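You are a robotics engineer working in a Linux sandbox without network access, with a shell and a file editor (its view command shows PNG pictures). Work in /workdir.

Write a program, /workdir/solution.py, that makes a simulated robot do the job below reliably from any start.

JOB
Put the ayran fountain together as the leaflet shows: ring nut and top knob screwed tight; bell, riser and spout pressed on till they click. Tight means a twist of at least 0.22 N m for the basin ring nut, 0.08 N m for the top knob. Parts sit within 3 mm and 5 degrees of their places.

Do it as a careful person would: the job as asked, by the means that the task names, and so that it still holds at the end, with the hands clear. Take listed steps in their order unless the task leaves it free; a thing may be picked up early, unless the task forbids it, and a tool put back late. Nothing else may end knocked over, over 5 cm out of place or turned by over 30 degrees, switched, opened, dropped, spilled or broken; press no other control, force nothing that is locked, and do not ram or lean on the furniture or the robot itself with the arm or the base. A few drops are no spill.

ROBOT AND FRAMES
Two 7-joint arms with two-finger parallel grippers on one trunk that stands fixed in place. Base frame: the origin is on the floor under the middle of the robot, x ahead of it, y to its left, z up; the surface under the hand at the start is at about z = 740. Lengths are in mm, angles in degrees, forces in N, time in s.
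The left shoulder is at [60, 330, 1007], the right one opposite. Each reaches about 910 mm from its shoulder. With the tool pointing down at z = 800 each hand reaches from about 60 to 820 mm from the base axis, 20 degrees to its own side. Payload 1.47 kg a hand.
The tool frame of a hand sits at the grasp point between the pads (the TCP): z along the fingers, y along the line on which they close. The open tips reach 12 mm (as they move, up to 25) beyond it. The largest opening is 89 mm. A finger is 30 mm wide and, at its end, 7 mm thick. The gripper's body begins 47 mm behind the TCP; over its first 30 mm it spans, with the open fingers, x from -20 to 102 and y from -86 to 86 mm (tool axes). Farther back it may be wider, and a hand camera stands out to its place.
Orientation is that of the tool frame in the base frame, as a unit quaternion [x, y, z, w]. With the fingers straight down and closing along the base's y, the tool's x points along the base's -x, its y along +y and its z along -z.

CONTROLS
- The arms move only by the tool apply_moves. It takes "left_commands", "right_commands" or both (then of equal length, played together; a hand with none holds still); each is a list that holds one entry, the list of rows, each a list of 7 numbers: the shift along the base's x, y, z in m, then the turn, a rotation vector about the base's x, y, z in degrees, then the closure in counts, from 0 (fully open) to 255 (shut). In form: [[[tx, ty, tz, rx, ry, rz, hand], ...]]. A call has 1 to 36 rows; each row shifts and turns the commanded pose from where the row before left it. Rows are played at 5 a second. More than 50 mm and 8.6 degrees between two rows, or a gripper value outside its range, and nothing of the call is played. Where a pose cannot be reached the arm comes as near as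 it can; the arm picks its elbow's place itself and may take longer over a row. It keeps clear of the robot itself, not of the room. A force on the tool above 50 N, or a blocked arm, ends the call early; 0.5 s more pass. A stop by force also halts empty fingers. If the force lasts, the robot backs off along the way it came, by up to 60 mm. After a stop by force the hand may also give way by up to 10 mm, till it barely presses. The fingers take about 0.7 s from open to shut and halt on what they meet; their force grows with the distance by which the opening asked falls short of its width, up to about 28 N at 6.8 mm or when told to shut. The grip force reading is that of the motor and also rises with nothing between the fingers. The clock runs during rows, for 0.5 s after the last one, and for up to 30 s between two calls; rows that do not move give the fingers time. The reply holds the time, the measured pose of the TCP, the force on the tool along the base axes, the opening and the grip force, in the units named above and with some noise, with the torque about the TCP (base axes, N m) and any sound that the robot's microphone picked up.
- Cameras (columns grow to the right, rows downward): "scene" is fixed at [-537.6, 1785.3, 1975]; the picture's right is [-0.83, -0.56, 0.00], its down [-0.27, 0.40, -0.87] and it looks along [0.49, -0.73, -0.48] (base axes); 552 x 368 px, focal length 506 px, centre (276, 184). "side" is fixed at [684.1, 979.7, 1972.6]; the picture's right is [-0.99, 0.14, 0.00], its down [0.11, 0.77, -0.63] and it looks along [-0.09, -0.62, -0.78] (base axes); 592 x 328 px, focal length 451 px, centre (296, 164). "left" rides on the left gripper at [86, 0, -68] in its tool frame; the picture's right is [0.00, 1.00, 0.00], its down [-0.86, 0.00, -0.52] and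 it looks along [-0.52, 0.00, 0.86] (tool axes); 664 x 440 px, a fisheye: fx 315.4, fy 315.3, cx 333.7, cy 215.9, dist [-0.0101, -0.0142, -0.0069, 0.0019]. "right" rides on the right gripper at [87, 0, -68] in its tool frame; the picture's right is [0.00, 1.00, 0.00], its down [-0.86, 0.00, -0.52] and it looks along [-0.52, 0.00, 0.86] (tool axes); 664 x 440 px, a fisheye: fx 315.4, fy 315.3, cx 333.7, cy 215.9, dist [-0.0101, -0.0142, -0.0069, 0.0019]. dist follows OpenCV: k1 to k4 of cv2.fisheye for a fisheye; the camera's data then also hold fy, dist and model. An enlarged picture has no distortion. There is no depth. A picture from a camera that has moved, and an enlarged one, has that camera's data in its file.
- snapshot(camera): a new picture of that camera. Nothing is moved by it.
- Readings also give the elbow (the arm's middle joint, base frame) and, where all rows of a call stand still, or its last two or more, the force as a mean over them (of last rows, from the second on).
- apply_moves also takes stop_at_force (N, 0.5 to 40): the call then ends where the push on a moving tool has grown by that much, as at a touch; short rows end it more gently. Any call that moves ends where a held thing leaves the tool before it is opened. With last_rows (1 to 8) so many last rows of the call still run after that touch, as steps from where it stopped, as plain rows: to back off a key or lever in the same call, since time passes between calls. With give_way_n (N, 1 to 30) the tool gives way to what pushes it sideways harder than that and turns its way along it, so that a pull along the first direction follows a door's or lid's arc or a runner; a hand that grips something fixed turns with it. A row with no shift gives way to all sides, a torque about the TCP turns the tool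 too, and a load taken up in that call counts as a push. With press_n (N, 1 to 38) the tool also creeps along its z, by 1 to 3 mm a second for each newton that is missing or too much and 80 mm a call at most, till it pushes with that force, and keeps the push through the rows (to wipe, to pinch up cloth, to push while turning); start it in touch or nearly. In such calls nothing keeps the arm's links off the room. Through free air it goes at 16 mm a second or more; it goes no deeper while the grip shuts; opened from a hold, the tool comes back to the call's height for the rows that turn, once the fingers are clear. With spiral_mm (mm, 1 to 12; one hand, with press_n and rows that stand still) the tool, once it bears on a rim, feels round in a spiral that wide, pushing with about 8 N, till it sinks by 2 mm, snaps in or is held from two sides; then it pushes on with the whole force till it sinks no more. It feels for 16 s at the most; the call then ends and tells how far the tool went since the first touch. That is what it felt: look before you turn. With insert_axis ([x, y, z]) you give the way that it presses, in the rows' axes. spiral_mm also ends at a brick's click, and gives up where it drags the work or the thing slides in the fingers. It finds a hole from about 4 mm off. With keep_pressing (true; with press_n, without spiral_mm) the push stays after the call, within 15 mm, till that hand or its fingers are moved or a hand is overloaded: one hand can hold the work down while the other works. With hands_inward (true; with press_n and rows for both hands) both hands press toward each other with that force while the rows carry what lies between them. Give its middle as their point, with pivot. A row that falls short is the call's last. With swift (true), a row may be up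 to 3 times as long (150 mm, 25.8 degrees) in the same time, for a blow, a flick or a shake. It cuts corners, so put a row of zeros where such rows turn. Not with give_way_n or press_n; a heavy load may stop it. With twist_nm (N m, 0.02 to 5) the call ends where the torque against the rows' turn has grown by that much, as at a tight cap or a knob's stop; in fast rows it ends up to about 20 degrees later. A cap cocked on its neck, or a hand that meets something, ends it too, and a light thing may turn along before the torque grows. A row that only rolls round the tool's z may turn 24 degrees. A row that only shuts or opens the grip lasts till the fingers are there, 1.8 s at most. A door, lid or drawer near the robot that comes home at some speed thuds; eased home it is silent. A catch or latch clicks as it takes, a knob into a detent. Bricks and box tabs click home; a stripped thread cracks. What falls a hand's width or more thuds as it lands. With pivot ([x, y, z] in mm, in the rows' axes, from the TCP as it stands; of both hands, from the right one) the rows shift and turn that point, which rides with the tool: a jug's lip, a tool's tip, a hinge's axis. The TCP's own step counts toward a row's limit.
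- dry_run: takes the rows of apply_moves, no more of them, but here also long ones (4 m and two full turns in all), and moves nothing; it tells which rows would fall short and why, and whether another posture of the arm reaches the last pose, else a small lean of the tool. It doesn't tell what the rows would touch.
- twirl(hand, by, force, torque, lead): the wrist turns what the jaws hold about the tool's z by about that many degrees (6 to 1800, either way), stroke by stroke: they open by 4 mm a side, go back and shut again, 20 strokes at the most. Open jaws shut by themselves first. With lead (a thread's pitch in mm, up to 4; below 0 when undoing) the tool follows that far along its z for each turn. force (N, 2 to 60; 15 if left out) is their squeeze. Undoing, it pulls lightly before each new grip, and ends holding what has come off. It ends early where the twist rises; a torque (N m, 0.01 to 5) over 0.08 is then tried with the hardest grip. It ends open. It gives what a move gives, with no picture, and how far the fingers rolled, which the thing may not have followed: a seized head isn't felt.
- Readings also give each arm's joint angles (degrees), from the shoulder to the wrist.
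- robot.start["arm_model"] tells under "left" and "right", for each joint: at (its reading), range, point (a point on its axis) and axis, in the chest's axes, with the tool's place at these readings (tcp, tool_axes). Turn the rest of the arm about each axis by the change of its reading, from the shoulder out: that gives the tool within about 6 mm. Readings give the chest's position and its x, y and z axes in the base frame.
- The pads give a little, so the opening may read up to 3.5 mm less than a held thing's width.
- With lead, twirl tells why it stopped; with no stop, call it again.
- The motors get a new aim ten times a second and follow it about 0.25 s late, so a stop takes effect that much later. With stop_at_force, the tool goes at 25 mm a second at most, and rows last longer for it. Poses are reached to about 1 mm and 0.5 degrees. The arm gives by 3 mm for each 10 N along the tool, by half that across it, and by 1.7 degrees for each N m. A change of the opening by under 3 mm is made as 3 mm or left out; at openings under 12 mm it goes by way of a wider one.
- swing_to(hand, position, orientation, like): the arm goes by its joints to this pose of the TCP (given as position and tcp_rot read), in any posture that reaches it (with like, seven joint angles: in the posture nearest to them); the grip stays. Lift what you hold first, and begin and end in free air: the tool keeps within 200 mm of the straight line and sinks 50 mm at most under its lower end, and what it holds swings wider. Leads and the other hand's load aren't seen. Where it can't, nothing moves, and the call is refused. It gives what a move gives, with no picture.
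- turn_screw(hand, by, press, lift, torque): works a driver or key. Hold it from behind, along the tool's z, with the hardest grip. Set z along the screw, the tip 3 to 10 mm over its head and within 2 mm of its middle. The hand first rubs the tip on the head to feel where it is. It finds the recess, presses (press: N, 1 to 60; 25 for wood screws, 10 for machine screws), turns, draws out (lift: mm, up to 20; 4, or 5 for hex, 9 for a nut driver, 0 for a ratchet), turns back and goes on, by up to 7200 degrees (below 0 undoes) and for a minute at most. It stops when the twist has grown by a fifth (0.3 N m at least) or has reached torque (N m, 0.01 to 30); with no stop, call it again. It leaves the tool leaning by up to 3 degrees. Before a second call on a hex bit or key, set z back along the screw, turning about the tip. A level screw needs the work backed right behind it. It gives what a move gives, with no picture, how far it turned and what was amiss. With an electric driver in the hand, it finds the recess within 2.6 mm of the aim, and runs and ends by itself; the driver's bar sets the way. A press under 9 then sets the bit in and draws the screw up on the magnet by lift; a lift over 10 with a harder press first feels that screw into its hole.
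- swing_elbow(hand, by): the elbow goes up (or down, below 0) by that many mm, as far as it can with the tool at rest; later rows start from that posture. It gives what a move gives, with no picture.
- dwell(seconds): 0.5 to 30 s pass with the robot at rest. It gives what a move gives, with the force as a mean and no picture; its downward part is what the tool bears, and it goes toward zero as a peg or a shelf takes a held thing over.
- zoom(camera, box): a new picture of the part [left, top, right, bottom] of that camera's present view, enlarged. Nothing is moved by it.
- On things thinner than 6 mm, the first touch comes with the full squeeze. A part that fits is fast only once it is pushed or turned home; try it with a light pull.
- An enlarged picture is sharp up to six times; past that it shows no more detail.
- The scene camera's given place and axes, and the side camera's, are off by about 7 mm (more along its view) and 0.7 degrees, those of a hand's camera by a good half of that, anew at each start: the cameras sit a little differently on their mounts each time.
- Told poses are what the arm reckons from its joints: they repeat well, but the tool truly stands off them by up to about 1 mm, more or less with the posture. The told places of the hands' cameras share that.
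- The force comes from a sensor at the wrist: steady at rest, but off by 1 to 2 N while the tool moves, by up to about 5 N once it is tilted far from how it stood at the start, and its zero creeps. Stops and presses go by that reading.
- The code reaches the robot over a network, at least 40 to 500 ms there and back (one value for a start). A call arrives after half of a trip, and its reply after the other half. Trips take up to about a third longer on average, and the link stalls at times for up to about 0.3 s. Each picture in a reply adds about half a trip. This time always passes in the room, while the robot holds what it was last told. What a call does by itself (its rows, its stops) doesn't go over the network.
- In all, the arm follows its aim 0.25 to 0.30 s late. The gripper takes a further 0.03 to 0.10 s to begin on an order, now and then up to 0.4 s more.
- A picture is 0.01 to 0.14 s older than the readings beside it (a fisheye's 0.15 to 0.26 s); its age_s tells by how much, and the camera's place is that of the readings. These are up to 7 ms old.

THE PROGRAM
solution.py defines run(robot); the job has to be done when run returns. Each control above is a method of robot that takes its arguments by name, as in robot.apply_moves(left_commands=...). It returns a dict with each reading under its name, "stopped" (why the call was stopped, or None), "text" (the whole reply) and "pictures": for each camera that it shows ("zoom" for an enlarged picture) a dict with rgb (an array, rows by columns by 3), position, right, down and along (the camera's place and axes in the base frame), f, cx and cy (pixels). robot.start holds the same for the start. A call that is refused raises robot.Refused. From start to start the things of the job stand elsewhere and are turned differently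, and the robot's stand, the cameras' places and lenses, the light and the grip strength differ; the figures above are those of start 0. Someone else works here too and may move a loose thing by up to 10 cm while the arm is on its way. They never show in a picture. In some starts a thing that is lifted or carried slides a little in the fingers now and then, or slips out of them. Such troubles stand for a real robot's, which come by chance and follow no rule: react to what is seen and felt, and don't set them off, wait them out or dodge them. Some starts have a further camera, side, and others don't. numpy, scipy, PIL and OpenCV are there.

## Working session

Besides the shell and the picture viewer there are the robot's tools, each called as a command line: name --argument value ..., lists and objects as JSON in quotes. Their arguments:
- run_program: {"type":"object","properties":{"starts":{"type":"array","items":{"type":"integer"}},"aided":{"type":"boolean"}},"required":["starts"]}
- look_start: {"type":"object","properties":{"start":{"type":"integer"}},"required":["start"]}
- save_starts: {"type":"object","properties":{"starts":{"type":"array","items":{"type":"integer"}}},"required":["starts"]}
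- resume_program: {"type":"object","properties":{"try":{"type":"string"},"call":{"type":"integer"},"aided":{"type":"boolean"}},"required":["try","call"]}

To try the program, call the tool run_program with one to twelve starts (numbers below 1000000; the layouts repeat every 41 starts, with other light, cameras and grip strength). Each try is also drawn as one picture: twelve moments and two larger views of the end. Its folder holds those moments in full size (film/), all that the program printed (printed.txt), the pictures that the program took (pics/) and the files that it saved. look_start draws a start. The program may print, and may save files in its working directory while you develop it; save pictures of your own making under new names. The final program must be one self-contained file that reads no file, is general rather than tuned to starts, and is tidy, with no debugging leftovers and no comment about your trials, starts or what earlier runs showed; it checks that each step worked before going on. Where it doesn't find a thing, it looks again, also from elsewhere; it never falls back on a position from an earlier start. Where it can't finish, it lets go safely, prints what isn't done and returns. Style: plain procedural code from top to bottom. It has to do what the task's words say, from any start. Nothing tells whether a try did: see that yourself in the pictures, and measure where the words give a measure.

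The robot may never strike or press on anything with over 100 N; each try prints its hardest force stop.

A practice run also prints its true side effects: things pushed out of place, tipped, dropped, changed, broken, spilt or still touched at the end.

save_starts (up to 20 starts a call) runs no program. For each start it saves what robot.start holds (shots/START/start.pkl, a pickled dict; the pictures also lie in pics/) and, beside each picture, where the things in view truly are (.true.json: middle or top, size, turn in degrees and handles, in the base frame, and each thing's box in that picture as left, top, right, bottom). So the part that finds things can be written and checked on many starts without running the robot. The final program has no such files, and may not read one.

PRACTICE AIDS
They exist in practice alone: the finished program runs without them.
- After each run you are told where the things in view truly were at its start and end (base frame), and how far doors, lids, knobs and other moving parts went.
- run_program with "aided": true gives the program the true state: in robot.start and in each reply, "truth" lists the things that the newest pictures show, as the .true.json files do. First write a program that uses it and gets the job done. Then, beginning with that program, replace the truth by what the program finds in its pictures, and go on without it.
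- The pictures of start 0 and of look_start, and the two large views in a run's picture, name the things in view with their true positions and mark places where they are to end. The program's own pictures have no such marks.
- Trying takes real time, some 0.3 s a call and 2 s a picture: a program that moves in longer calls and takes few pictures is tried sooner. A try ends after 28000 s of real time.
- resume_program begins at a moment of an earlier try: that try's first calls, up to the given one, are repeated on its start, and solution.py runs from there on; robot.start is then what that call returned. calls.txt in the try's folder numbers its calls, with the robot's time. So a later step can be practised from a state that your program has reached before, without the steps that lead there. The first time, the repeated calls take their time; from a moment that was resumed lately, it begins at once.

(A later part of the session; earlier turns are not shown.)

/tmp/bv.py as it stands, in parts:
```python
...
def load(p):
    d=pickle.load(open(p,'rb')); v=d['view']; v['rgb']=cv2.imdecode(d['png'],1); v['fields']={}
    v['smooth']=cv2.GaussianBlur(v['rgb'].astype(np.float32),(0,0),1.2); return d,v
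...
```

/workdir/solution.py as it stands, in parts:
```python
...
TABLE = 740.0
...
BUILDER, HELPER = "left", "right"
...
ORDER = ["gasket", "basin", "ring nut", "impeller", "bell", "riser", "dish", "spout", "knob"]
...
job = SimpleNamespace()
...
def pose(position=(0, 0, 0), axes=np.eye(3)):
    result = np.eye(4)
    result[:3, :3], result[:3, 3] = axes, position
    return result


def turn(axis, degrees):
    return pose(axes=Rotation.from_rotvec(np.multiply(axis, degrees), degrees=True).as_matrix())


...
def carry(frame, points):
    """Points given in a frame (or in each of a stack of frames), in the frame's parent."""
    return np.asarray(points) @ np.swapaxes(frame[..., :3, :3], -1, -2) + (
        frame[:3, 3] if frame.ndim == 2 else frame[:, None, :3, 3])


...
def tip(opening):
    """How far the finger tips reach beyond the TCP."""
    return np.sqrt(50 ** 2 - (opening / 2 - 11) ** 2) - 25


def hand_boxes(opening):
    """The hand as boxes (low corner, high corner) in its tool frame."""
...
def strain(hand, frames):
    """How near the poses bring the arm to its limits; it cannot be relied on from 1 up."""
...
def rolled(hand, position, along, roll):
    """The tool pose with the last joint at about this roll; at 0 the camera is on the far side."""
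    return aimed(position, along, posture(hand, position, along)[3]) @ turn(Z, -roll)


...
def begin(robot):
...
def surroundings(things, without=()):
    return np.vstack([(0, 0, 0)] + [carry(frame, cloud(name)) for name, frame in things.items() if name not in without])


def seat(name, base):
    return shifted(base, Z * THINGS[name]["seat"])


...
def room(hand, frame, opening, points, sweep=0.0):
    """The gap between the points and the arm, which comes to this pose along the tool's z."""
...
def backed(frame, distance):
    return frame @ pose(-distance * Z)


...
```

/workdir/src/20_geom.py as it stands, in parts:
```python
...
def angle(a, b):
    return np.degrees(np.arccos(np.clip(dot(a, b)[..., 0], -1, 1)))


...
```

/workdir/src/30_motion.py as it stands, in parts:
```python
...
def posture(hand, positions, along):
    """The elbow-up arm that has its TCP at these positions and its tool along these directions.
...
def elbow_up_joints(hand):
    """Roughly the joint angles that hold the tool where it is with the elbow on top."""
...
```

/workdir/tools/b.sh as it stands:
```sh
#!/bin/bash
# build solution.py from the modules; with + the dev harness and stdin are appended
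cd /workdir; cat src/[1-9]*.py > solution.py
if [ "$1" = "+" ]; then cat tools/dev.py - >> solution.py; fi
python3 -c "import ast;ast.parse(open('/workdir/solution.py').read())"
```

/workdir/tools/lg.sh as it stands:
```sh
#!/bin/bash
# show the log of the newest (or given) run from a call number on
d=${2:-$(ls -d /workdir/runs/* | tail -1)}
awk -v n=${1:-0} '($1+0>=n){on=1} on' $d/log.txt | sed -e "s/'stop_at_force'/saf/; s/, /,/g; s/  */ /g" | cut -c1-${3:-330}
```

```bash
cd /workdir; ls runs/033_start0 | head -50; tools/lg.sh 375 runs/033_start0 260 | head -70; ls /tmp/*.png | head -50
```

```text
calls.txt
cp_mid_409.pkl
film
film.png
log.txt
pics
printed.txt
solution.py
376 t970 swing l {'position': [655.1,128.5,985.9],'orientation': [-0.6996257815418765,0.7144856694761831,0.002374818375657794,-0.0053248617608194415],'like': [28.2,33.8,-14.9,68.1,8.7,79.8,-77.1]} [654.6,128.4,985.6] F [-0.5,-0.6,-0.4] T [0.07,-0.03,0.02] w 22
 J [26.6,33.3,-12.2,68.6,7.1,79.3,-76.3] tilt [-0.49 -0.16]
377 t972 swing l {'position': [654.6,128.4,985.6],'orientation': [-0.16388793383119743,0.986468824375035,-0.000656062017308503,-0.00442416809204733],'like': [26.6,33.3,-12.2,68.6,7.1,79.3,-146.3]} [654.5,128.5,985.2] F [-1.9,0.8,0.1] T [0.13,-0.06,0.03] w 22.5
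 J [24.5,33.2,-8.9,68.4,4.9,79.4,-144.8] tilt [-0.6 0.13]
TRUE knob [654.0,129.0,972.0] yaw 123.0 tilt 0 [958.0,986.0]
TRUE spout [654.0,129.0,944.0] yaw 97.0 tilt 0 [926.0,962.0]
380 t974 apply l 1 [654.4,128.6,985.2] F [-0.5,-0.1,-0.1] T [0.02,-0.09,0.01] w 33.6 g 0.0 J [24,33,-9,69,5,79,-145] E [248,253,1224] | 
381 t981 swing l {'position': [654.4,128.6,984.4000000000001],'orientation': [0.391530771541653,0.9201557723432624,-0.0013095874095909019,-0.003910823466868362],'like': [24.5,33.0,-8.8,68.7,5.0,79.2,149.99999999999997]} [654.4,128.6,984.6] F [-0.4,0.0,-0.1] T 
 J [25.8,33.0,-10.9,69.0,6.5,79.0,149.3] tilt [-0.6 -0.24]
382 t983 apply l 1 [654.4,128.7,984.6] F [0.1,0.1,0.1] T [0.06,-0.07,0.02] w 22.5 g 27.6 J [26,33,-11,69,6,79,149] E [247,251,1225] | 
383 t985 swing l {'position': [654.4,128.7,984.6],'orientation': [0.8705607597402277,0.49202839511699326,-0.005610386576093523,-0.0007386214051735108],'like': [25.8,33.0,-10.9,69.0,6.5,79.0,74.30000000000001]} [654.6,129.0,984.4] F [-0.3,-0.4,0.3] T [0.07,-0.0
 J [25.3,33.1,-10.2,68.9,5.9,79.0,74.4] tilt [-0.56 -0.18]
384 t988 swing l {'position': [654.6,129.0,984.4],'orientation': [0.9901595452658299,-0.13985025531289372,-0.004573856691243963,0.002249631714570228],'like': [25.3,33.1,-10.2,68.9,5.9,79.0,-0.5999999999999943]} [654.8,128.8,984.2] F [-0.1,-0.3,-0.1] T [0.07,-0
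 J [24.6,33.0,-9.0,68.8,5.1,79.0,-0.1] tilt [-0.45 0.06]
385 t991 swing l {'position': [654.8,128.8,984.2],'orientation': [-0.7002926554455284,0.7138446554984911,0.0031738640818680082,-0.0024353915661943872],'like': [24.6,33.0,-9.0,68.8,5.1,79.0,-75.1]} [654.9,129.4,983.5] F [-0.8,0.5,-0.7] T [-0.05,-0.21,-0.01] w 2
 J [22.8,32.8,-6.2,69.1,3.2,78.7,-73.9] tilt [-0.32 0.33]
386 t993 swing l {'position': [654.9,129.4,983.5],'orientation': [-0.12351048252715761,0.9923352039149963,0.003173787890234508,-0.002435333102297744],'like': [22.8,32.8,-6.2,69.1,3.2,78.7,-148.9]} [654.8,129.5,983.3] F [-0.6,-0.1,-0.3] T [0.05,-0.06,0.03] w 22
 J [21.2,32.6,-3.7,69.3,1.8,78.4,-148.0] tilt [-0.27 0.31]
TRUE knob [655.0,129.0,970.0] yaw -178.0 tilt 0 [956.0,984.0]
TRUE spout [655.0,129.0,943.0] yaw 82.0 tilt 0 [925.0,961.0]
389 t996 apply l 1 [654.7,129.6,983.1] F [-0.7,-0.2,-0.7] T [0.05,-0.13,0.0] w 33.6 g 0.0 J [21,33,-4,69,2,78,-148] E [250,260,1225] | 
390 t1003 swing l {'position': [654.7,129.6,982.3000000000001],'orientation': [0.4046302156350327,0.9144732826715016,0.0015388100598080715,-0.00326127869931866],'like': [21.2,32.7,-3.7,69.3,1.8,78.5,149.99999999999997]} [654.9,129.3,982.1] F [-0.4,-0.1,-0.4] T
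 J [22.8,32.7,-6.2,69.6,3.4,78.1,148.9] tilt [-0.21 0.09]
391 t1004 apply l 1 [654.9,129.2,982.1] F [-0.6,-0.1,-0.1] T [0.02,-0.11,-0.01] w 22.5 g 27.9 J [23,33,-6,70,3,78,149] E [249,257,1225] | 
392 t1007 swing l {'position': [654.9,129.2,982.1],'orientation': [0.8768968363743401,0.4806744604284168,-0.0012177432895036967,-0.0015869939524883313],'like': [22.8,32.7,-6.3,69.6,3.4,78.1,74.30000000000001]} [654.5,129.0,982.0] F [-0.6,0.0,-0.4] T [-0.04,-0.
 J [22.6,32.6,-5.8,69.8,3.1,78.0,74.5] tilt [-0.16 0.05]
393 t1009 swing l {'position': [654.5,129.0,982.0],'orientation': [0.9883420245484674,-0.15224336929716378,-0.0014017699762901136,-0.0001845465184216181],'like': [22.6,32.6,-5.8,69.8,3.1,78.0,-0.5]} [654.6,129.2,981.8] F [-2.2,1.6,-0.1] T [0.07,-0.07,0.01] w 2
 J [21.0,32.6,-3.4,69.6,1.5,78.1,0.3] tilt [-0.16 0.49]
394 t1012 swing l {'position': [654.6,129.2,981.8],'orientation': [-0.6908401116816358,0.7229937285675836,0.0040226113158327,0.0019563082195483603],'like': [21.0,32.6,-3.4,69.6,1.5,78.1,-74.7]} [654.9,129.6,981.3] F [-0.7,0.8,-0.4] T [0.01,-0.15,0.0] w 22.5 g 
 J [20.0,32.3,-1.8,70.2,0.5,77.6,-74.2] tilt [0.09 0.4 ]
395 t1014 swing l {'position': [654.9,129.6,981.3],'orientation': [-0.10946594808307254,0.9939840080720298,0.0034127162550068417,0.0011624435899134358],'like': [20.0,32.3,-1.8,70.2,0.5,77.6,-149.2]} [655.1,129.5,981.1] F [-0.7,-0.2,-0.3] T [0.06,-0.03,0.02] w 
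 J [17.0,32.2,2.6,70.4,-1.7,77.3,-147.9] tilt [0.09 0.24]
TRUE knob [655.0,129.0,970.0] yaw -119.0 tilt 0 [955.0,984.0]
TRUE spout [655.0,129.0,943.0] yaw 82.0 tilt 0 [925.0,961.0]
398 t1016 apply l 1 [655.1,129.5,981.2] F [-0.2,-0.4,-0.5] T [0.08,-0.06,0.01] w 33.6 g 0.0 J [17,32,3,70,-2,77,-148] E [251,269,1227] | 
399 t1023 swing l {'position': [655.1,129.5,980.4000000000001],'orientation': [0.41921519595781964,0.9078841446919025,0.0022289103654252666,-0.00017678711008100215],'like': [17.0,32.2,2.6,70.5,-1.7,77.3,150.0]} [655.5,130.1,980.6] F [-0.4,-0.2,-0.4] T [0.05,-0
 J [19.1,32.4,-0.7,70.2,0.2,77.5,148.7] tilt [-0.01 0.26]
400 t1025 apply l 1 [655.0,129.6,980.6] F [-0.8,-0.3,-0.1] T [0.05,-0.12,0.01] w 22.9 g 28.4 J [19,32,-1,70,0,78,149] E [250,265,1227] | 
401 t1032 swing l {'position': [655.0,129.6,980.6],'orientation': [-0.08890797279785588,0.9960373345652865,0.0022321679994652174,0.0001339816304358121],'like': [19.1,32.3,-0.6,70.3,0.1,77.5,-151.3]} [654.8,129.5,979.8] F [-0.5,-0.4,-1.7] T [0.05,-0.13,0.02] w 
 J [16.7,32.4,2.9,70.3,-1.7,77.5,-150.3] tilt [-0.12 0.1 ]
TRUE knob [655.0,130.0,969.0] yaw -59.0 tilt 0 [955.0,983.0]
TRUE spout [655.0,130.0,943.0] yaw 82.0 tilt 0 [925.0,961.0]
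404 t1035 apply l 1 [654.7,129.6,980.8] F [-0.8,-0.3,-0.4] T [0.06,-0.14,0.01] w 32.8 g 0.1 J [17,32,3,70,-2,78,-150] E [252,270,1226] | 
405 t1042 swing l {'position': [654.7,129.6,980.0],'orientation': [0.41935213952793543,0.907820897965742,0.0012353415835427743,-0.001863926283089277],'like': [16.7,32.5,2.9,70.0,-1.7,77.7,150.0]} [655.0,130.1,979.5] F [-0.3,0.1,-0.1] T [0.01,-0.09,0.0] w 32.8 
 J [18.3,32.4,0.5,70.3,-0.2,77.5,149.2] tilt [-0.21 0.1 ]
406 t1044 apply l 1 [654.9,130.0,979.9] F [-0.8,-0.3,0.6] T [0.04,-0.08,0.0] w 22.9 g 27.5 J [18,32,0,70,0,78,149] E [251,267,1227] | 
407 t1051 swing l {'position': [654.9,130.0,979.9],'orientation': [-0.09113417107779678,0.9958381208248467,0.0004999935001267471,-0.0008660141456737221],'like': [18.2,32.3,0.5,70.3,-0.2,77.5,-150.8]} [654.8,129.6,979.2] F [-1.0,-0.2,-0.2] T [-0.02,-0.09,0.01] 
 J [15.9,32.3,4.0,70.6,-1.9,77.3,-149.8] tilt [-0.09 -0.24]
TRUE knob [655.0,130.0,968.0] yaw 1.0 tilt 0 [954.0,982.0]
TRUE spout [655.0,129.0,943.0] yaw 82.0 tilt 0 [925.0,961.0]
== checkpoint mid_409 call 409
/tmp/a.png
/tmp/b.png
/tmp/c.png
/tmp/lay.png
/tmp/leaf.png
/tmp/m.png
/tmp/m1.png
/tmp/m2.png
/tmp/ma.png
/tmp/mb.png
/tmp/o_h_base0.png
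/tmp/o_h_base1.png
/tmp/o_h_base2.png
/tmp/o_h_basin0.png
/tmp/o_h_basin1.png
/tmp/o_h_basin2.png
/tmp/o_h_bell0.png
/tmp/o_h_bell1.png
/tmp/o_h_bell2.png
/tmp/o_h_bell3.png
/tmp/o_h_bell4.png
/tmp/o_h_bell5.png
/tmp/o_h_dish0.png
/tmp/o_h_dish1.png
/tmp/o_h_dish2.png
/tmp/o_h_dish3.png
/tmp/o_h_gasket0.png
/tmp/o_h_gasket1.png
/tmp/o_h_gasket2.png
/tmp/o_h_gasket3.png
/tmp/o_h_gasket4.png
/tmp/o_h_gasket5.png
/tmp/o_h_imp0.png
/tmp/o_h_imp1.png
/tmp/o_h_imp2.png
/tmp/o_h_imp3.png
/tmp/o_h_knob0.png
/tmp/o_h_knob1.png
/tmp/o_h_knob2.png
/tmp/o_h_knob3.png
/tmp/o_h_knob4.png
/tmp/o_h_knob5.png
/tmp/o_h_nut0.png
/tmp/o_h_nut1.png
/tmp/o_h_nut2.png
/tmp/o_h_nut3.png
/tmp/o_h_post0.png
/tmp/o_h_post1.png
/tmp/o_h_post2.png
/tmp/o_h_post3.png
```

View /workdir/start0/pics/000_side.png

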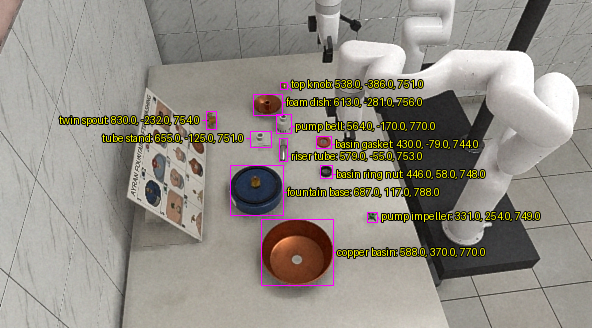

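View /tmp/leaf.png

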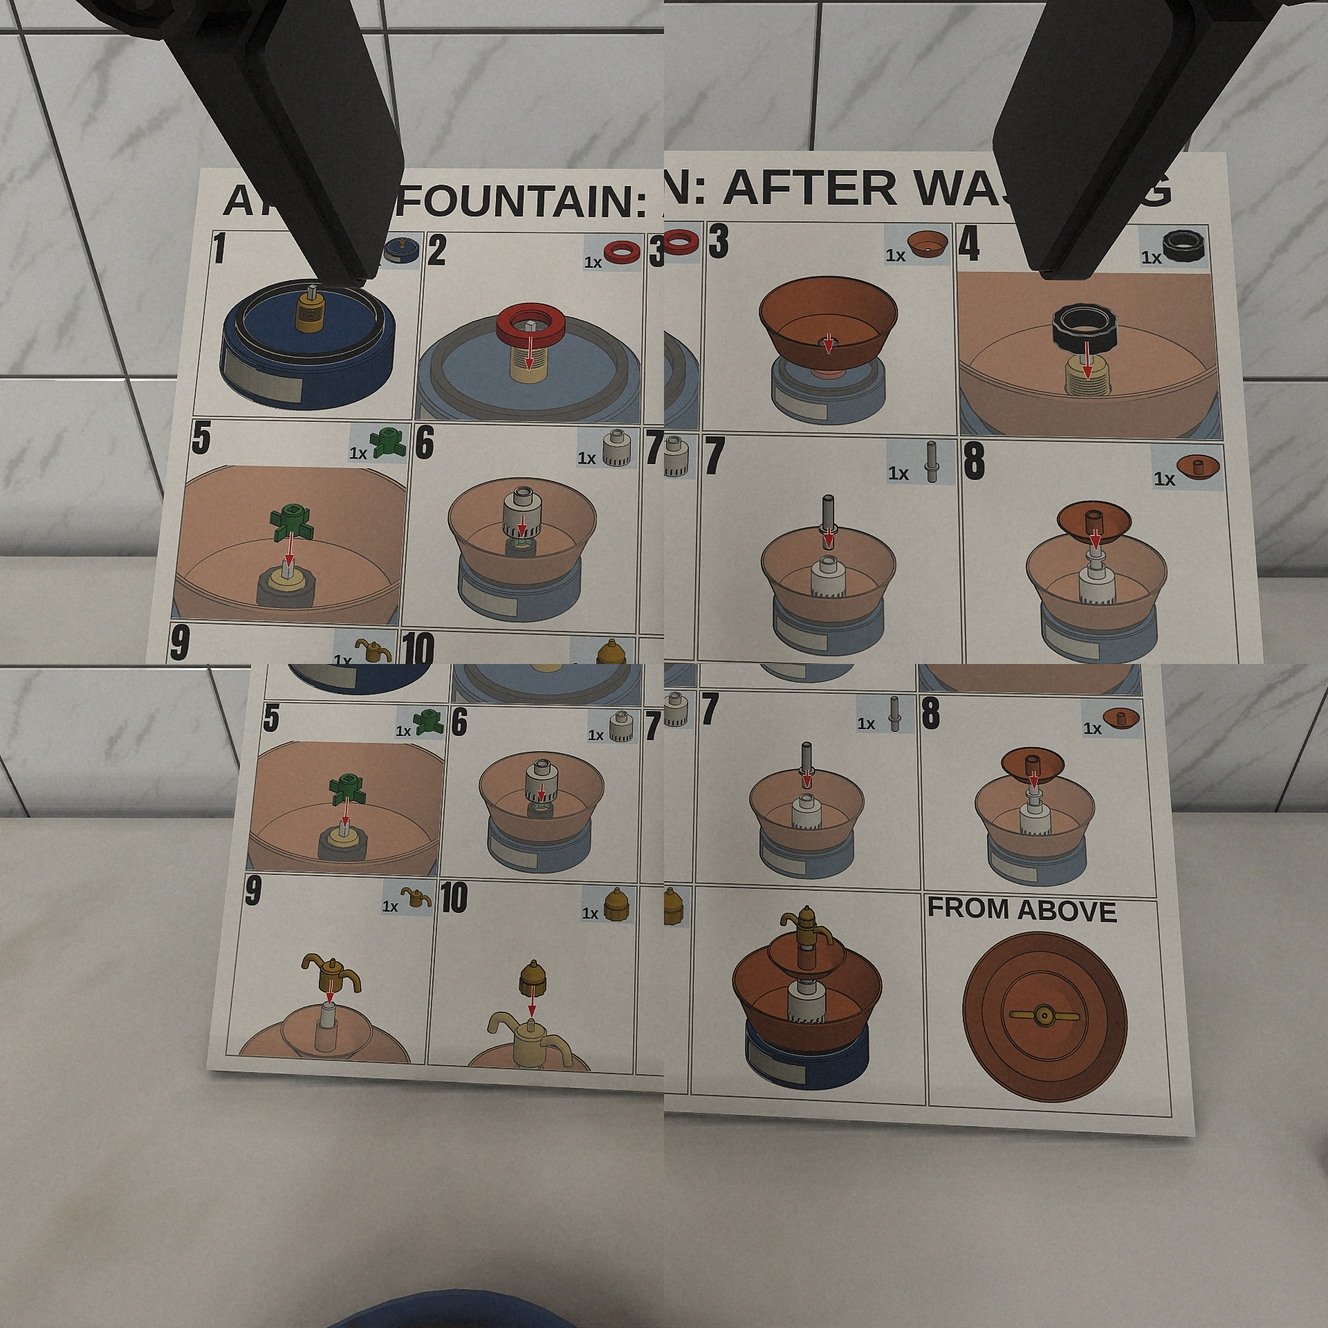

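```bash
cd /workdir; cat runs/033_start0/printed.txt | tail -30; cat shots/0/pics/000_side.true.json 2>/dev/null | python3 -c "
import json,sys
d=json.load(sys.stdin)
for t in (d['things'] if isinstance(d,dict) else d): print(t)" | cut -c1-400
```

```text
{'name': 'fountain base', 'centre': [687.0, 117.0, 788.0], 'size': [170.0, 170.0, 96.0], 'yaw': 91.0, 'tilt': 0, 'foot_top_z': [740.0, 836.0], 'box': [230, 165, 283, 215]}
{'name': 'basin gasket', 'centre': [430.0, -79.0, 744.0], 'size': [52.0, 52.0, 9.0], 'yaw': -171.0, 'tilt': 0, 'foot_top_z': [740.0, 749.0], 'box': [316, 136, 331, 148]}
{'name': 'copper basin', 'centre': [588.0, 370.0, 770.0], 'size': [209.0, 209.0, 60.0], 'yaw': -16.0, 'tilt': 0, 'foot_top_z': [740.0, 800.0], 'box': [261, 219, 333, 285]}
{'name': 'pump impeller', 'centre': [331.0, 254.0, 749.0], 'size': [38.0, 38.0, 18.0], 'yaw': -152.0, 'tilt': 0, 'foot_top_z': [740.0, 758.0], 'box': [367, 212, 377, 222]}
{'name': 'foam dish', 'centre': [613.0, -281.0, 756.0], 'size': [111.0, 111.0, 32.0], 'yaw': 1.0, 'tilt': 0, 'foot_top_z': [740.0, 772.0], 'box': [253, 94, 282, 115]}
{'name': 'basin ring nut', 'centre': [446.0, 58.0, 748.0], 'size': [43.0, 43.0, 16.0], 'yaw': 100.0, 'tilt': 0, 'foot_top_z': [740.0, 756.0], 'box': [320, 165, 332, 178]}
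{'name': 'pump bell', 'centre': [564.0, -170.0, 770.0], 'size': [53.0, 53.0, 61.0], 'yaw': -60.0, 'tilt': 0, 'foot_top_z': [740.0, 801.0], 'box': [276, 114, 291, 133]}
{'name': 'riser tube', 'centre': [579.0, -55.0, 753.0], 'size': [29.0, 29.0, 92.0], 'yaw': 21.0, 'tilt': 96, 'foot_top_z': [731.0, 775.0], 'box': [279, 138, 287, 161]}
{'name': 'twin spout', 'centre': [830.0, -232.0, 754.0], 'size': [90.0, 28.0, 36.0], 'yaw': 92.0, 'tilt': 90, 'foot_top_z': [740.0, 768.0], 'box': [206, 111, 216, 129]}
{'name': 'top knob', 'centre': [538.0, -386.0, 751.0], 'size': [23.0, 23.0, 28.0], 'yaw': 99.0, 'tilt': 90, 'foot_top_z': [740.0, 763.0], 'box': [280, 82, 287, 89]}
{'name': 'tube stand', 'centre': [655.0, -125.0, 751.0], 'size': [70.0, 70.0, 22.0], 'yaw': -90.0, 'tilt': 0, 'foot_top_z': [740.0, 762.0], 'box': [250, 131, 271, 147]}
```

```bash
cd /workdir; tools/b.sh; cat > /tmp/bar.py <<'E'
import sys,pickle,json,glob,time
sys.path.insert(0,'/workdir')
from solution import *
import solution as S
class R: start=pickle.load(open('/workdir/shots/0/start.pkl','rb'))
begin(R)
print(job.shoulder)
def barrier(axis,rolls=range(50,151,25)):
    fractions = np.array(list(product(np.linspace(0, 1, 5), repeat=3)))
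    hand = np.vstack([low + fractions * (high - low) for low, high in hand_boxes(33)[[2,3,6,7,8,9,10,11,12]]])
    grip=axis+Z*243
    points = np.vstack([surroundings(job.at, ["spout"])] + [carry(rolled(BUILDER, grip, -Z, roll), hand) for roll in rolls])
    best=(-np.inf,None)
    for az,dip,roll in product(range(-200,-19,10),(0,10,20,30,40),range(-120,121,30)):
        f=pose(axis)@turn(Z,az)
        along=f[:3,:3]@np.array([-np.cos(np.radians(dip)),0,-np.sin(np.radians(dip))])
        g=rolled(HELPER,carry(f,(31,-15,198))-tip(0)*along,along,roll)
        st=max(strain(HELPER,g),strain(HELPER,backed(g,80)))
        w=-25*st**2-0.02*abs(roll)
        if w<best[0]: continue
        gap=room(HELPER,g,0,points,0)
        w-=2*max(0,22-gap)
        if w>best[0]: best=(w,az,dip,roll,round(st,2),round(gap,1))
    return best
for x in range(380,760,90):
  for y in range(-150,420,90):
    axis=np.array([x,y,TABLE]); dl=np.linalg.norm((axis-job.shoulder['left'])[:2]); dr=np.linalg.norm((axis-job.shoulder['right'])[:2])
    if dl>660: continue
    job.at={n:seat(n,pose(axis)) for n in ['base']+ORDER[:-1]}
    t=time.time(); b=barrier(axis); print(x,y,round(dl),round(dr),np.round(b,2),round(time.time()-t,1))
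for s in range(41):
    d=json.load(open('/workdir/shots/%d/pics/000_scene.true.json'%s)); d=d['things'] if isinstance(d,dict) else d
    c=[t['centre'] for t in d if t['name']=='fountain base']
    print(s,c[0][:2] if c else None,end='; ')
E
python3 /tmp/bar.py
```

```text
{'left': array([  60.2,  330.1, 1007.1]), 'right': array([  60.2, -329.9, 1007.1])}
380 -150 577 367 [-1.13e+00 -2.00e+02  2.00e+01  3.00e+01  2.00e-02  2.17e+01] 0.8
380 -60 504 418 [  -1.11 -200.     20.     30.      0.     21.7 ] 0.9
380 30 439 481 [  -1.46 -170.     20.     30.      0.     21.6 ] 1.3
380 120 383 552 [  -1.41 -160.     20.     30.      0.     21.6 ] 1.6
380 210 342 628 [  -1.35 -150.     20.     30.      0.     21.6 ] 1.8
380 300 321 706 [ -0.57 -80.    20.     0.     0.    21.7 ] 1.7
380 390 325 788 [ -0.97 -70.    20.     0.     0.    21.5 ] 1.7
470 -150 631 448 [  -1.49 -200.     20.     30.      0.     21.6 ] 1.1
470 -60 566 491 [-1.25e+00 -1.80e+02  2.00e+01  3.00e+01  3.00e-02  2.17e+01] 1.2
470 30 508 545 [  -1.03 -170.     20.     30.      0.     21.8 ] 1.2
470 120 461 609 [  -0.95 -160.     20.     30.      0.     21.8 ] 1.5
470 210 427 678 [ -0.28 -90.    20.     0.     0.    21.9 ] 1.5
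470 300 411 751 [ -0.77 -90.    20.     0.     0.    21.6 ] 1.7
470 390 414 828 [ -0.85 -80.    20.     0.     0.    21.6 ] 1.4
560 -60 634 568 [  -0.94 -110.     20.     30.      0.     21.8 ] 1.1
560 30 583 616 [  -0.86 -110.     20.     30.      0.     21.9 ] 1.3
560 120 542 672 [  -0.29 -100.     20.      0.      0.     21.9 ] 1.4
560 210 514 736 [  -0.57 -100.     20.      0.      0.     21.7 ] 1.4
560 300 501 804 [ -0.82 -80.    20.     0.     0.    21.6 ] 1.5
560 390 503 876 [ -5.65 -90.    20.   -30.     0.37  21.2 ] 1.3
650 120 626 742 [  -0.63 -110.     20.      0.      0.     21.7 ] 1.4
650 210 602 800 [ -0.85 -90.    20.     0.     0.    21.6 ] 1.2
650 300 591 863 [  -3.07 -100.     20.    -30.      0.1    20.9 ] 1.3
650 390 593 931 [ -23.92 -110.      0.     60.      0.75   17.7 ] 1.2
0 [687.0, 117.0]; 1 [641.0, 148.0]; 2 [696.0, 45.0]; 3 [607.0, 49.0]; 4 [642.0, 42.0]; 5 [470.0, -50.0]; 6 [747.0, 136.0]; 7 [680.0, 99.0]; 8 [364.0, -18.0]; 9 [635.0, 24.0]; 10 [678.0, 101.0]; 11 [484.0, 69.0]; 12 [659.0, 79.0]; 13 [605.0, -50.0]; 14 [669.0, 170.0]; 15 [612.0, 90.0]; 16 [723.0, 83.0]; 17 [586.0, 87.0]; 18 [665.0, 136.0]; 19 [638.0, 158.0]; 20 [712.0, 194.0]; 21 [685.0, 102.0]; 22 [581.0, 85.0]; 23 [700.0, 61.0]; 24 [410.0, 234.0]; 25 [551.0, 152.0]; 26 [464.0, 20.0]; 27 [530.0, 32.0]; 28 [676.0, -38.0]; 29 [688.0, 87.0]; 30 [714.0, -128.0]; 31 [681.0, -25.0]; 32 [622.0, 24.0]; 33 [619.0, 64.0]; 34 [557.0, 91.0]; 35 [707.0, -27.0]; 36 [433.0, 234.0]; 37 [548.0, 105.0]; 38 [697.0, 49.0]; 39 [602.0, 46.0]; 40 [737.0, 1.0]; 
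```

```bash
cd /workdir; cat >> /tmp/bar.py <<'E'
print()
print(R.start['arm_model']['right']['range'])
for x,y,az,roll in [(650,120,-110,0),(470,-60,-180,30),(470,-60,-120,30),(380,210,-150,30),(380,210,-90,0),(560,30,-110,30),(560,300,-80,0)]:
    axis=np.array([x,y,TABLE]);dip=20
    f=pose(axis)@turn(Z,az)
    along=f[:3,:3]@np.array([-np.cos(np.radians(dip)),0,-np.sin(np.radians(dip))])
    g=rolled(HELPER,carry(f,(31,-15,198))-tip(0)*along,along,roll)
    job.reading=dict(job.reading); job.reading['right_position']=g[:3,3]; job.reading['right_tcp_rot']=Rotation.from_matrix(g[:3,:3]).as_quat()
    w,s,fa,o=posture(HELPER,g[:3,3],along)
    print(x,y,az,roll,'cam',g[:3,0].round(2),'J',np.round(elbow_up_joints(HELPER)),'wrist',w.round(),round(s),'bend',angle(fa,along).round(),'strain',strain(HELPER,g))
E
sed -i 's/^for x in range(380,760,90):/for x in []:/; s/^for s in range(41):/for s in []:/' /tmp/bar.py; python3 /tmp/bar.py
```

```text
{'left': array([  60.2,  330.1, 1007.1]), 'right': array([  60.2, -329.9, 1007.1])}

[[-175.0, 175.0], [-116.0, 118.0], [-175.0, 175.0], [-3.0, 181.0], [-175.0, 175.0], [-95.0, 178.0], [-175.0, 175.0]]Traceback (most recent call last):
  File "/tmp/bar.py", line 44, in <module>
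    print(x,y,az,roll,'cam',g[:3,0].round(2),'J',np.round(elbow_up_joints(HELPER)),'wrist',w.round(),round(s),'bend',angle(fa,along).round(),'strain',strain(HELPER,g))
                                                                                                     ~~~~~^^^
TypeError: type numpy.ndarray doesn't define __round__ method
```

```bash
cd /workdir; sed -i 's/w.round(),round(s),/w.round(),s.round(),/' /tmp/bar.py; python3 /tmp/bar.py
```

```text
{'left': array([  60.2,  330.1, 1007.1]), 'right': array([  60.2, -329.9, 1007.1])}

[[-175.0, 175.0], [-116.0, 118.0], [-175.0, 175.0], [-3.0, 181.0], [-175.0, 175.0], [-95.0, 178.0], [-175.0, 175.0]]
650 120 -110 0 cam [ 0.62 -0.47 -0.63] J [ 27.  31.   0. 117. 107.  84.  -0.] wrist [ 491. -107. 1079.] 490.0 bend 42.0 strain 0.0
470 -60 -180 30 cam [-0.34  0.17 -0.93] J [  59.    4.    0.  117. -102.   84.  -30.] wrist [ 205.  -94. 1085.] 288.0 bend 55.0 strain 0.0
470 -60 -120 30 cam [ 0.73 -0.58 -0.38] J [ 17.  -3.   0. 117. 116.  84. -30.] wrist [ 286. -259. 1088.] 250.0 bend 45.0 strain 0.20441417186010769
380 210 -150 30 cam [-0.38 -0.01 -0.92] J [  74.   20.    0.  117. -112.   84.  -30.] wrist [ 167.   48. 1085.] 400.0 bend 45.0 strain 0.0
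380 210 -90 0 cam [ 0.63 -0.27 -0.73] J [ 47.  18.   0. 117. 114.  84.  -0.] wrist [ 317.  -55. 1086.] 384.0 bend 45.0 strain 0.0
560 30 -110 30 cam [ 0.85 -0.43 -0.31] J [ 21.  17.   0. 117. 108.  84. -30.] wrist [ 409. -198. 1085.] 381.0 bend 49.0 strain 0.0
560 300 -80 0 cam [ 0.91  0.01 -0.41] J [ 37.  45.   0. 117.  85.  84.  -0.] wrist [ 526.   16. 1062.] 582.0 bend 58.0 strain 0.0
```

```bash
cd /workdir; for r in 030 031 032; do echo == $r; grep -n "press_n" -A2 runs/${r}_start0/log.txt | sed -e "s/'stop_at_force'/saf/; s/, /,/g; s/  */ /g; s/J \[[^]]*\] E \[[^]]*\]//" | cut -c1-420 | head -24; done; echo; grep -n "press_n" -B1 -A3 runs/024_start0/log.txt | sed -e "s/'stop_at_force'/saf/; s/, /,/g; s/  */ /g; s/J \[[^]]*\] E \[[^]]*\]//" | cut -c1-330 | head -40
```

```text
== 030
2:376 t970 apply l {'press_n': 3} 9 [654.7,128.3,985.4] F [-2.6,0.7,2.1] T [0.14,-0.02,-0.01] w 22.5 g 27.5  | 
3-roll -144.7717249527432 above 5.7
4-TRUE knob [655.0,128.0,972.0] yaw 120.0 tilt 0 [958.0,986.0]
--
10:383 t983 apply l {'press_n': 3} 15 [655.4,128.9,982.9] F [-1.3,0.3,2.9] T [0.0,-0.09,0.01] w 22.9 g 28.6  | heard: pop
11-roll -145.09836722797473 above 3.3
12-TRUE knob [655.0,129.0,970.0] yaw -172.0 tilt 1 [956.0,985.0]
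--
19:391 t997 apply l {'press_n': 3} 15 [654.6,128.7,979.4] F [-0.7,0.0,2.0] T [0.03,-0.1,-0.02] w 22.9 g 28.1  | 
20-roll -144.96538905433908 above -0.2
21-TRUE knob [654.0,128.0,970.0] yaw -99.0 tilt 0 [956.0,984.0]
== 031
== 032
12:336 t881 apply l {'press_n': 10,'give_way_n': 1.5,'insert_axis': [0,0,-1]} 8 [654.5,128.3,963.5] F [-0.8,-1.3,10.2] T [0.05,-0.12,0.01] w 27.9 g 27.9  | 
13:337 t883 apply l {'press_n': 10,'insert_axis': [0,0,-1]} 6 [654.6,128.2,963.5] F [-1.3,-0.7,9.9] T [0.11,-0.09,0.05] w 27.9 g 28.1  | 
14:338 t885 apply l {'press_n': 10,'insert_axis': [0,0,-1]} 6 [654.7,128.1,963.5] F [-1.7,-0.1,9.7] T [0.02,-0.14,0.05] w 27.9 g 27.9  | 
15-press 20
16:339 t888 apply l {'press_n': 20,'give_way_n': 1.5,'insert_axis': [0,0,-1]} 8 [654.3,128.3,962.8] F [-1.3,-1.1,20.1] T [0.12,0.04,0.03] w 27.9 g 27.9  | 
17:340 t890 apply l {'press_n': 20,'insert_axis': [0,0,-1]} 6 [654.3,128.1,962.8] F [-1.2,-1.0,19.6] T [-0.01,0.01,0.05] w 27.9 g 28.4  | 
18:341 t892 apply l {'press_n': 20,'insert_axis': [0,0,-1]} 6 [654.1,128.2,962.7] F [-1.8,-0.5,19.8] T [0.09,0.1,0.04] w 27.9 g 28.1  | 
19-press 30
20:342 t894 apply l {'press_n': 30,'give_way_n': 1.5,'insert_axis': [0,0,-1]} 8 [654.3,128.1,962.7] F [-1.6,-0.6,29.5] T [0.06,-0.08,0.03] w 27.9 g 28.4  | 
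21:343 t896 apply l {'press_n': 30,'insert_axis': [0,0,-1]} 6 [654.3,128.0,962.6] F [-1.8,-0.7,30.7] T [0.08,0.01,0.05] w 27.9 g 27.7  | 
22:344 t898 apply l {'press_n': 30,'insert_axis': [0,0,-1]} 6 [654.2,128.0,962.6] F [-1.5,-0.5,29.2] T [0.05,-0.06,0.05] w 27.9 g 28.1  | 
23-TRUE spout [654.0,129.0,943.0] yaw 80.0 tilt 0 [925.0,961.0]
24-TRUE bell [654.0,129.0,832.0] yaw -84.0 tilt 0 [802.0,863.0]
--
26:347 t901 apply l {'press_n': 20,'insert_axis': [0,0,-1]} 5 [654.2,128.1,962.6] F [0.8,-1.6,20.3] T [0.02,-0.18,0.04] w 27.9 g 28.1  | 
27:348 t903 apply l {'press_n': 20,'insert_axis': [0,0,-1]} 5 [654.0,128.2,962.6] F [1.5,-2.5,19.7] T [0.0,-0.28,0.04] w 27.9 g 28.1  | 
28:349 t905 apply l {'press_n': 20,'insert_axis': [0,0,-1]} 5 [654.0,128.2,962.6] F [1.4,-2.4,20.9] T [0.0,-0.26,0.04] w 27.9 g 27.8  | 
29:350 t906 apply l {'press_n': 20,'insert_axis': [0,0,-1]} 5 [654.0,128.3,962.6] F [1.4,-3.6,20.8] T [-0.02,-0.25,0.04] w 27.9 g 28.4  | 
30:351 t908 apply l {'press_n': 20,'insert_axis': [0,0,-1]} 5 [654.0,128.3,962.6] F [2.1,-3.6,19.5] T [-0.05,-0.25,0.04] w 27.9 g 28.2  | 
31:352 t910 apply l {'press_n': 20,'insert_axis': [0,0,-1]} 5 [653.8,128.4,962.6] F [4.1,-5.1,18.8] T [-0.03,-0.31,0.05] w 27.9 g 27.7  | 
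32:353 t912 apply l {'press_n': 20,'insert_axis': [0,0,-1]} 5 [654.0,128.4,962.6] F [1.9,-5.2,19.5] T [-0.06,-0.27,0.04] w 27.9 g 28.3  | 
33:354 t914 apply l {'press_n': 20,'insert_axis': [0,0,-1]} 5 [653.5,129.4,962.8] F [1.2,-4.6,19.8] T [-0.13,-0.2,0.0] w 27.9 g 28.0  | heard: pop
34-TRUE spout [653.0,129.0,943.0] yaw 80.0 tilt 0 [925.0,962.0]
35-TRUE bell [654.0,129.0,833.0] yaw -84.0 tilt 1 [802.0,863.0]

294-ABOVE 1.4
295:219 t636 apply l {'press_n': 18,'give_way_n': 1.5,'insert_axis': [0,0,-1]} 8 [656.2,127.9,875.0] F [-3.7,0.8,18.2] T [0.11,0.03,0.0] w 26.0 g 27.8 | 
296:220 t638 apply l {'press_n': 24,'give_way_n': 1.5,'insert_axis': [0,0,-1]} 8 [654.3,128.9,873.1] F [-4.6,1.3,23.8] T [0.03,-0.05,0.01] w 26.0 g 27.7 | heard: snap
297-221 t640 apply l 1 [654.2,128.9,873.0] F [-0.7,-0.2,-0.3] T [0.05,-0.12,0.01] w 46.0 g 0.0 | 
298-222 t643 apply l 8 [648.3,130.6,918.1] F [-0.3,-0.2,-0.3] T [0.04,-0.06,-0.01] w 46.0 g 0.1 | 
299->> check_seat bell call 222
--
351-ABOVE 0.5
352:263 t731 apply l {'press_n': 18,'give_way_n': 1.5,'insert_axis': [0,0,-1]} 8 [654.2,128.6,910.6] F [-1.6,0.5,15.2] T [-0.07,-0.06,0.02] w 16.4 g 21.1 | heard: snap
353-264 t733 apply l 1 [654.1,128.7,910.7] F [-0.1,0.1,-0.2] T [0.0,-0.04,0.01] w 32.3 g 0.1 | 
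354-265 t735 apply l 8 [651.2,129.7,961.8] F [-0.2,0.0,0.2] T [0.0,-0.06,0.01] w 32.3 g 0.0 | 
355->> check_seat riser call 265
--
428-ABOVE 0.8
429:322 t857 apply l {'press_n': 18,'give_way_n': 1.5,'insert_axis': [0,0,-1]} 8 [654.1,128.8,963.2] F [-1.2,-0.1,16.4] T [0.08,0.03,0.02] w 27.5 g 23.4 | 
430:323 t859 apply l {'press_n': 24,'give_way_n': 1.5,'insert_axis': [0,0,-1]} 8 [654.0,129.1,953.3] F [-0.9,-0.1,18.2] T [0.06,0.04,0.01] w 27.3 g 22.9 | heard: snap
431-324 t861 apply l 1 [654.0,129.1,953.2] F [-0.2,-0.4,0.0] T [0.07,-0.05,0.02] w 44.7 g 0.1 | 
432-325 t864 apply l 8 [650.5,130.5,1003.5] F [-0.5,-0.3,-0.2] T [0.07,-0.1,0.0] w 44.7 g 0.0 | 
433->> check_seat spout call 325
```

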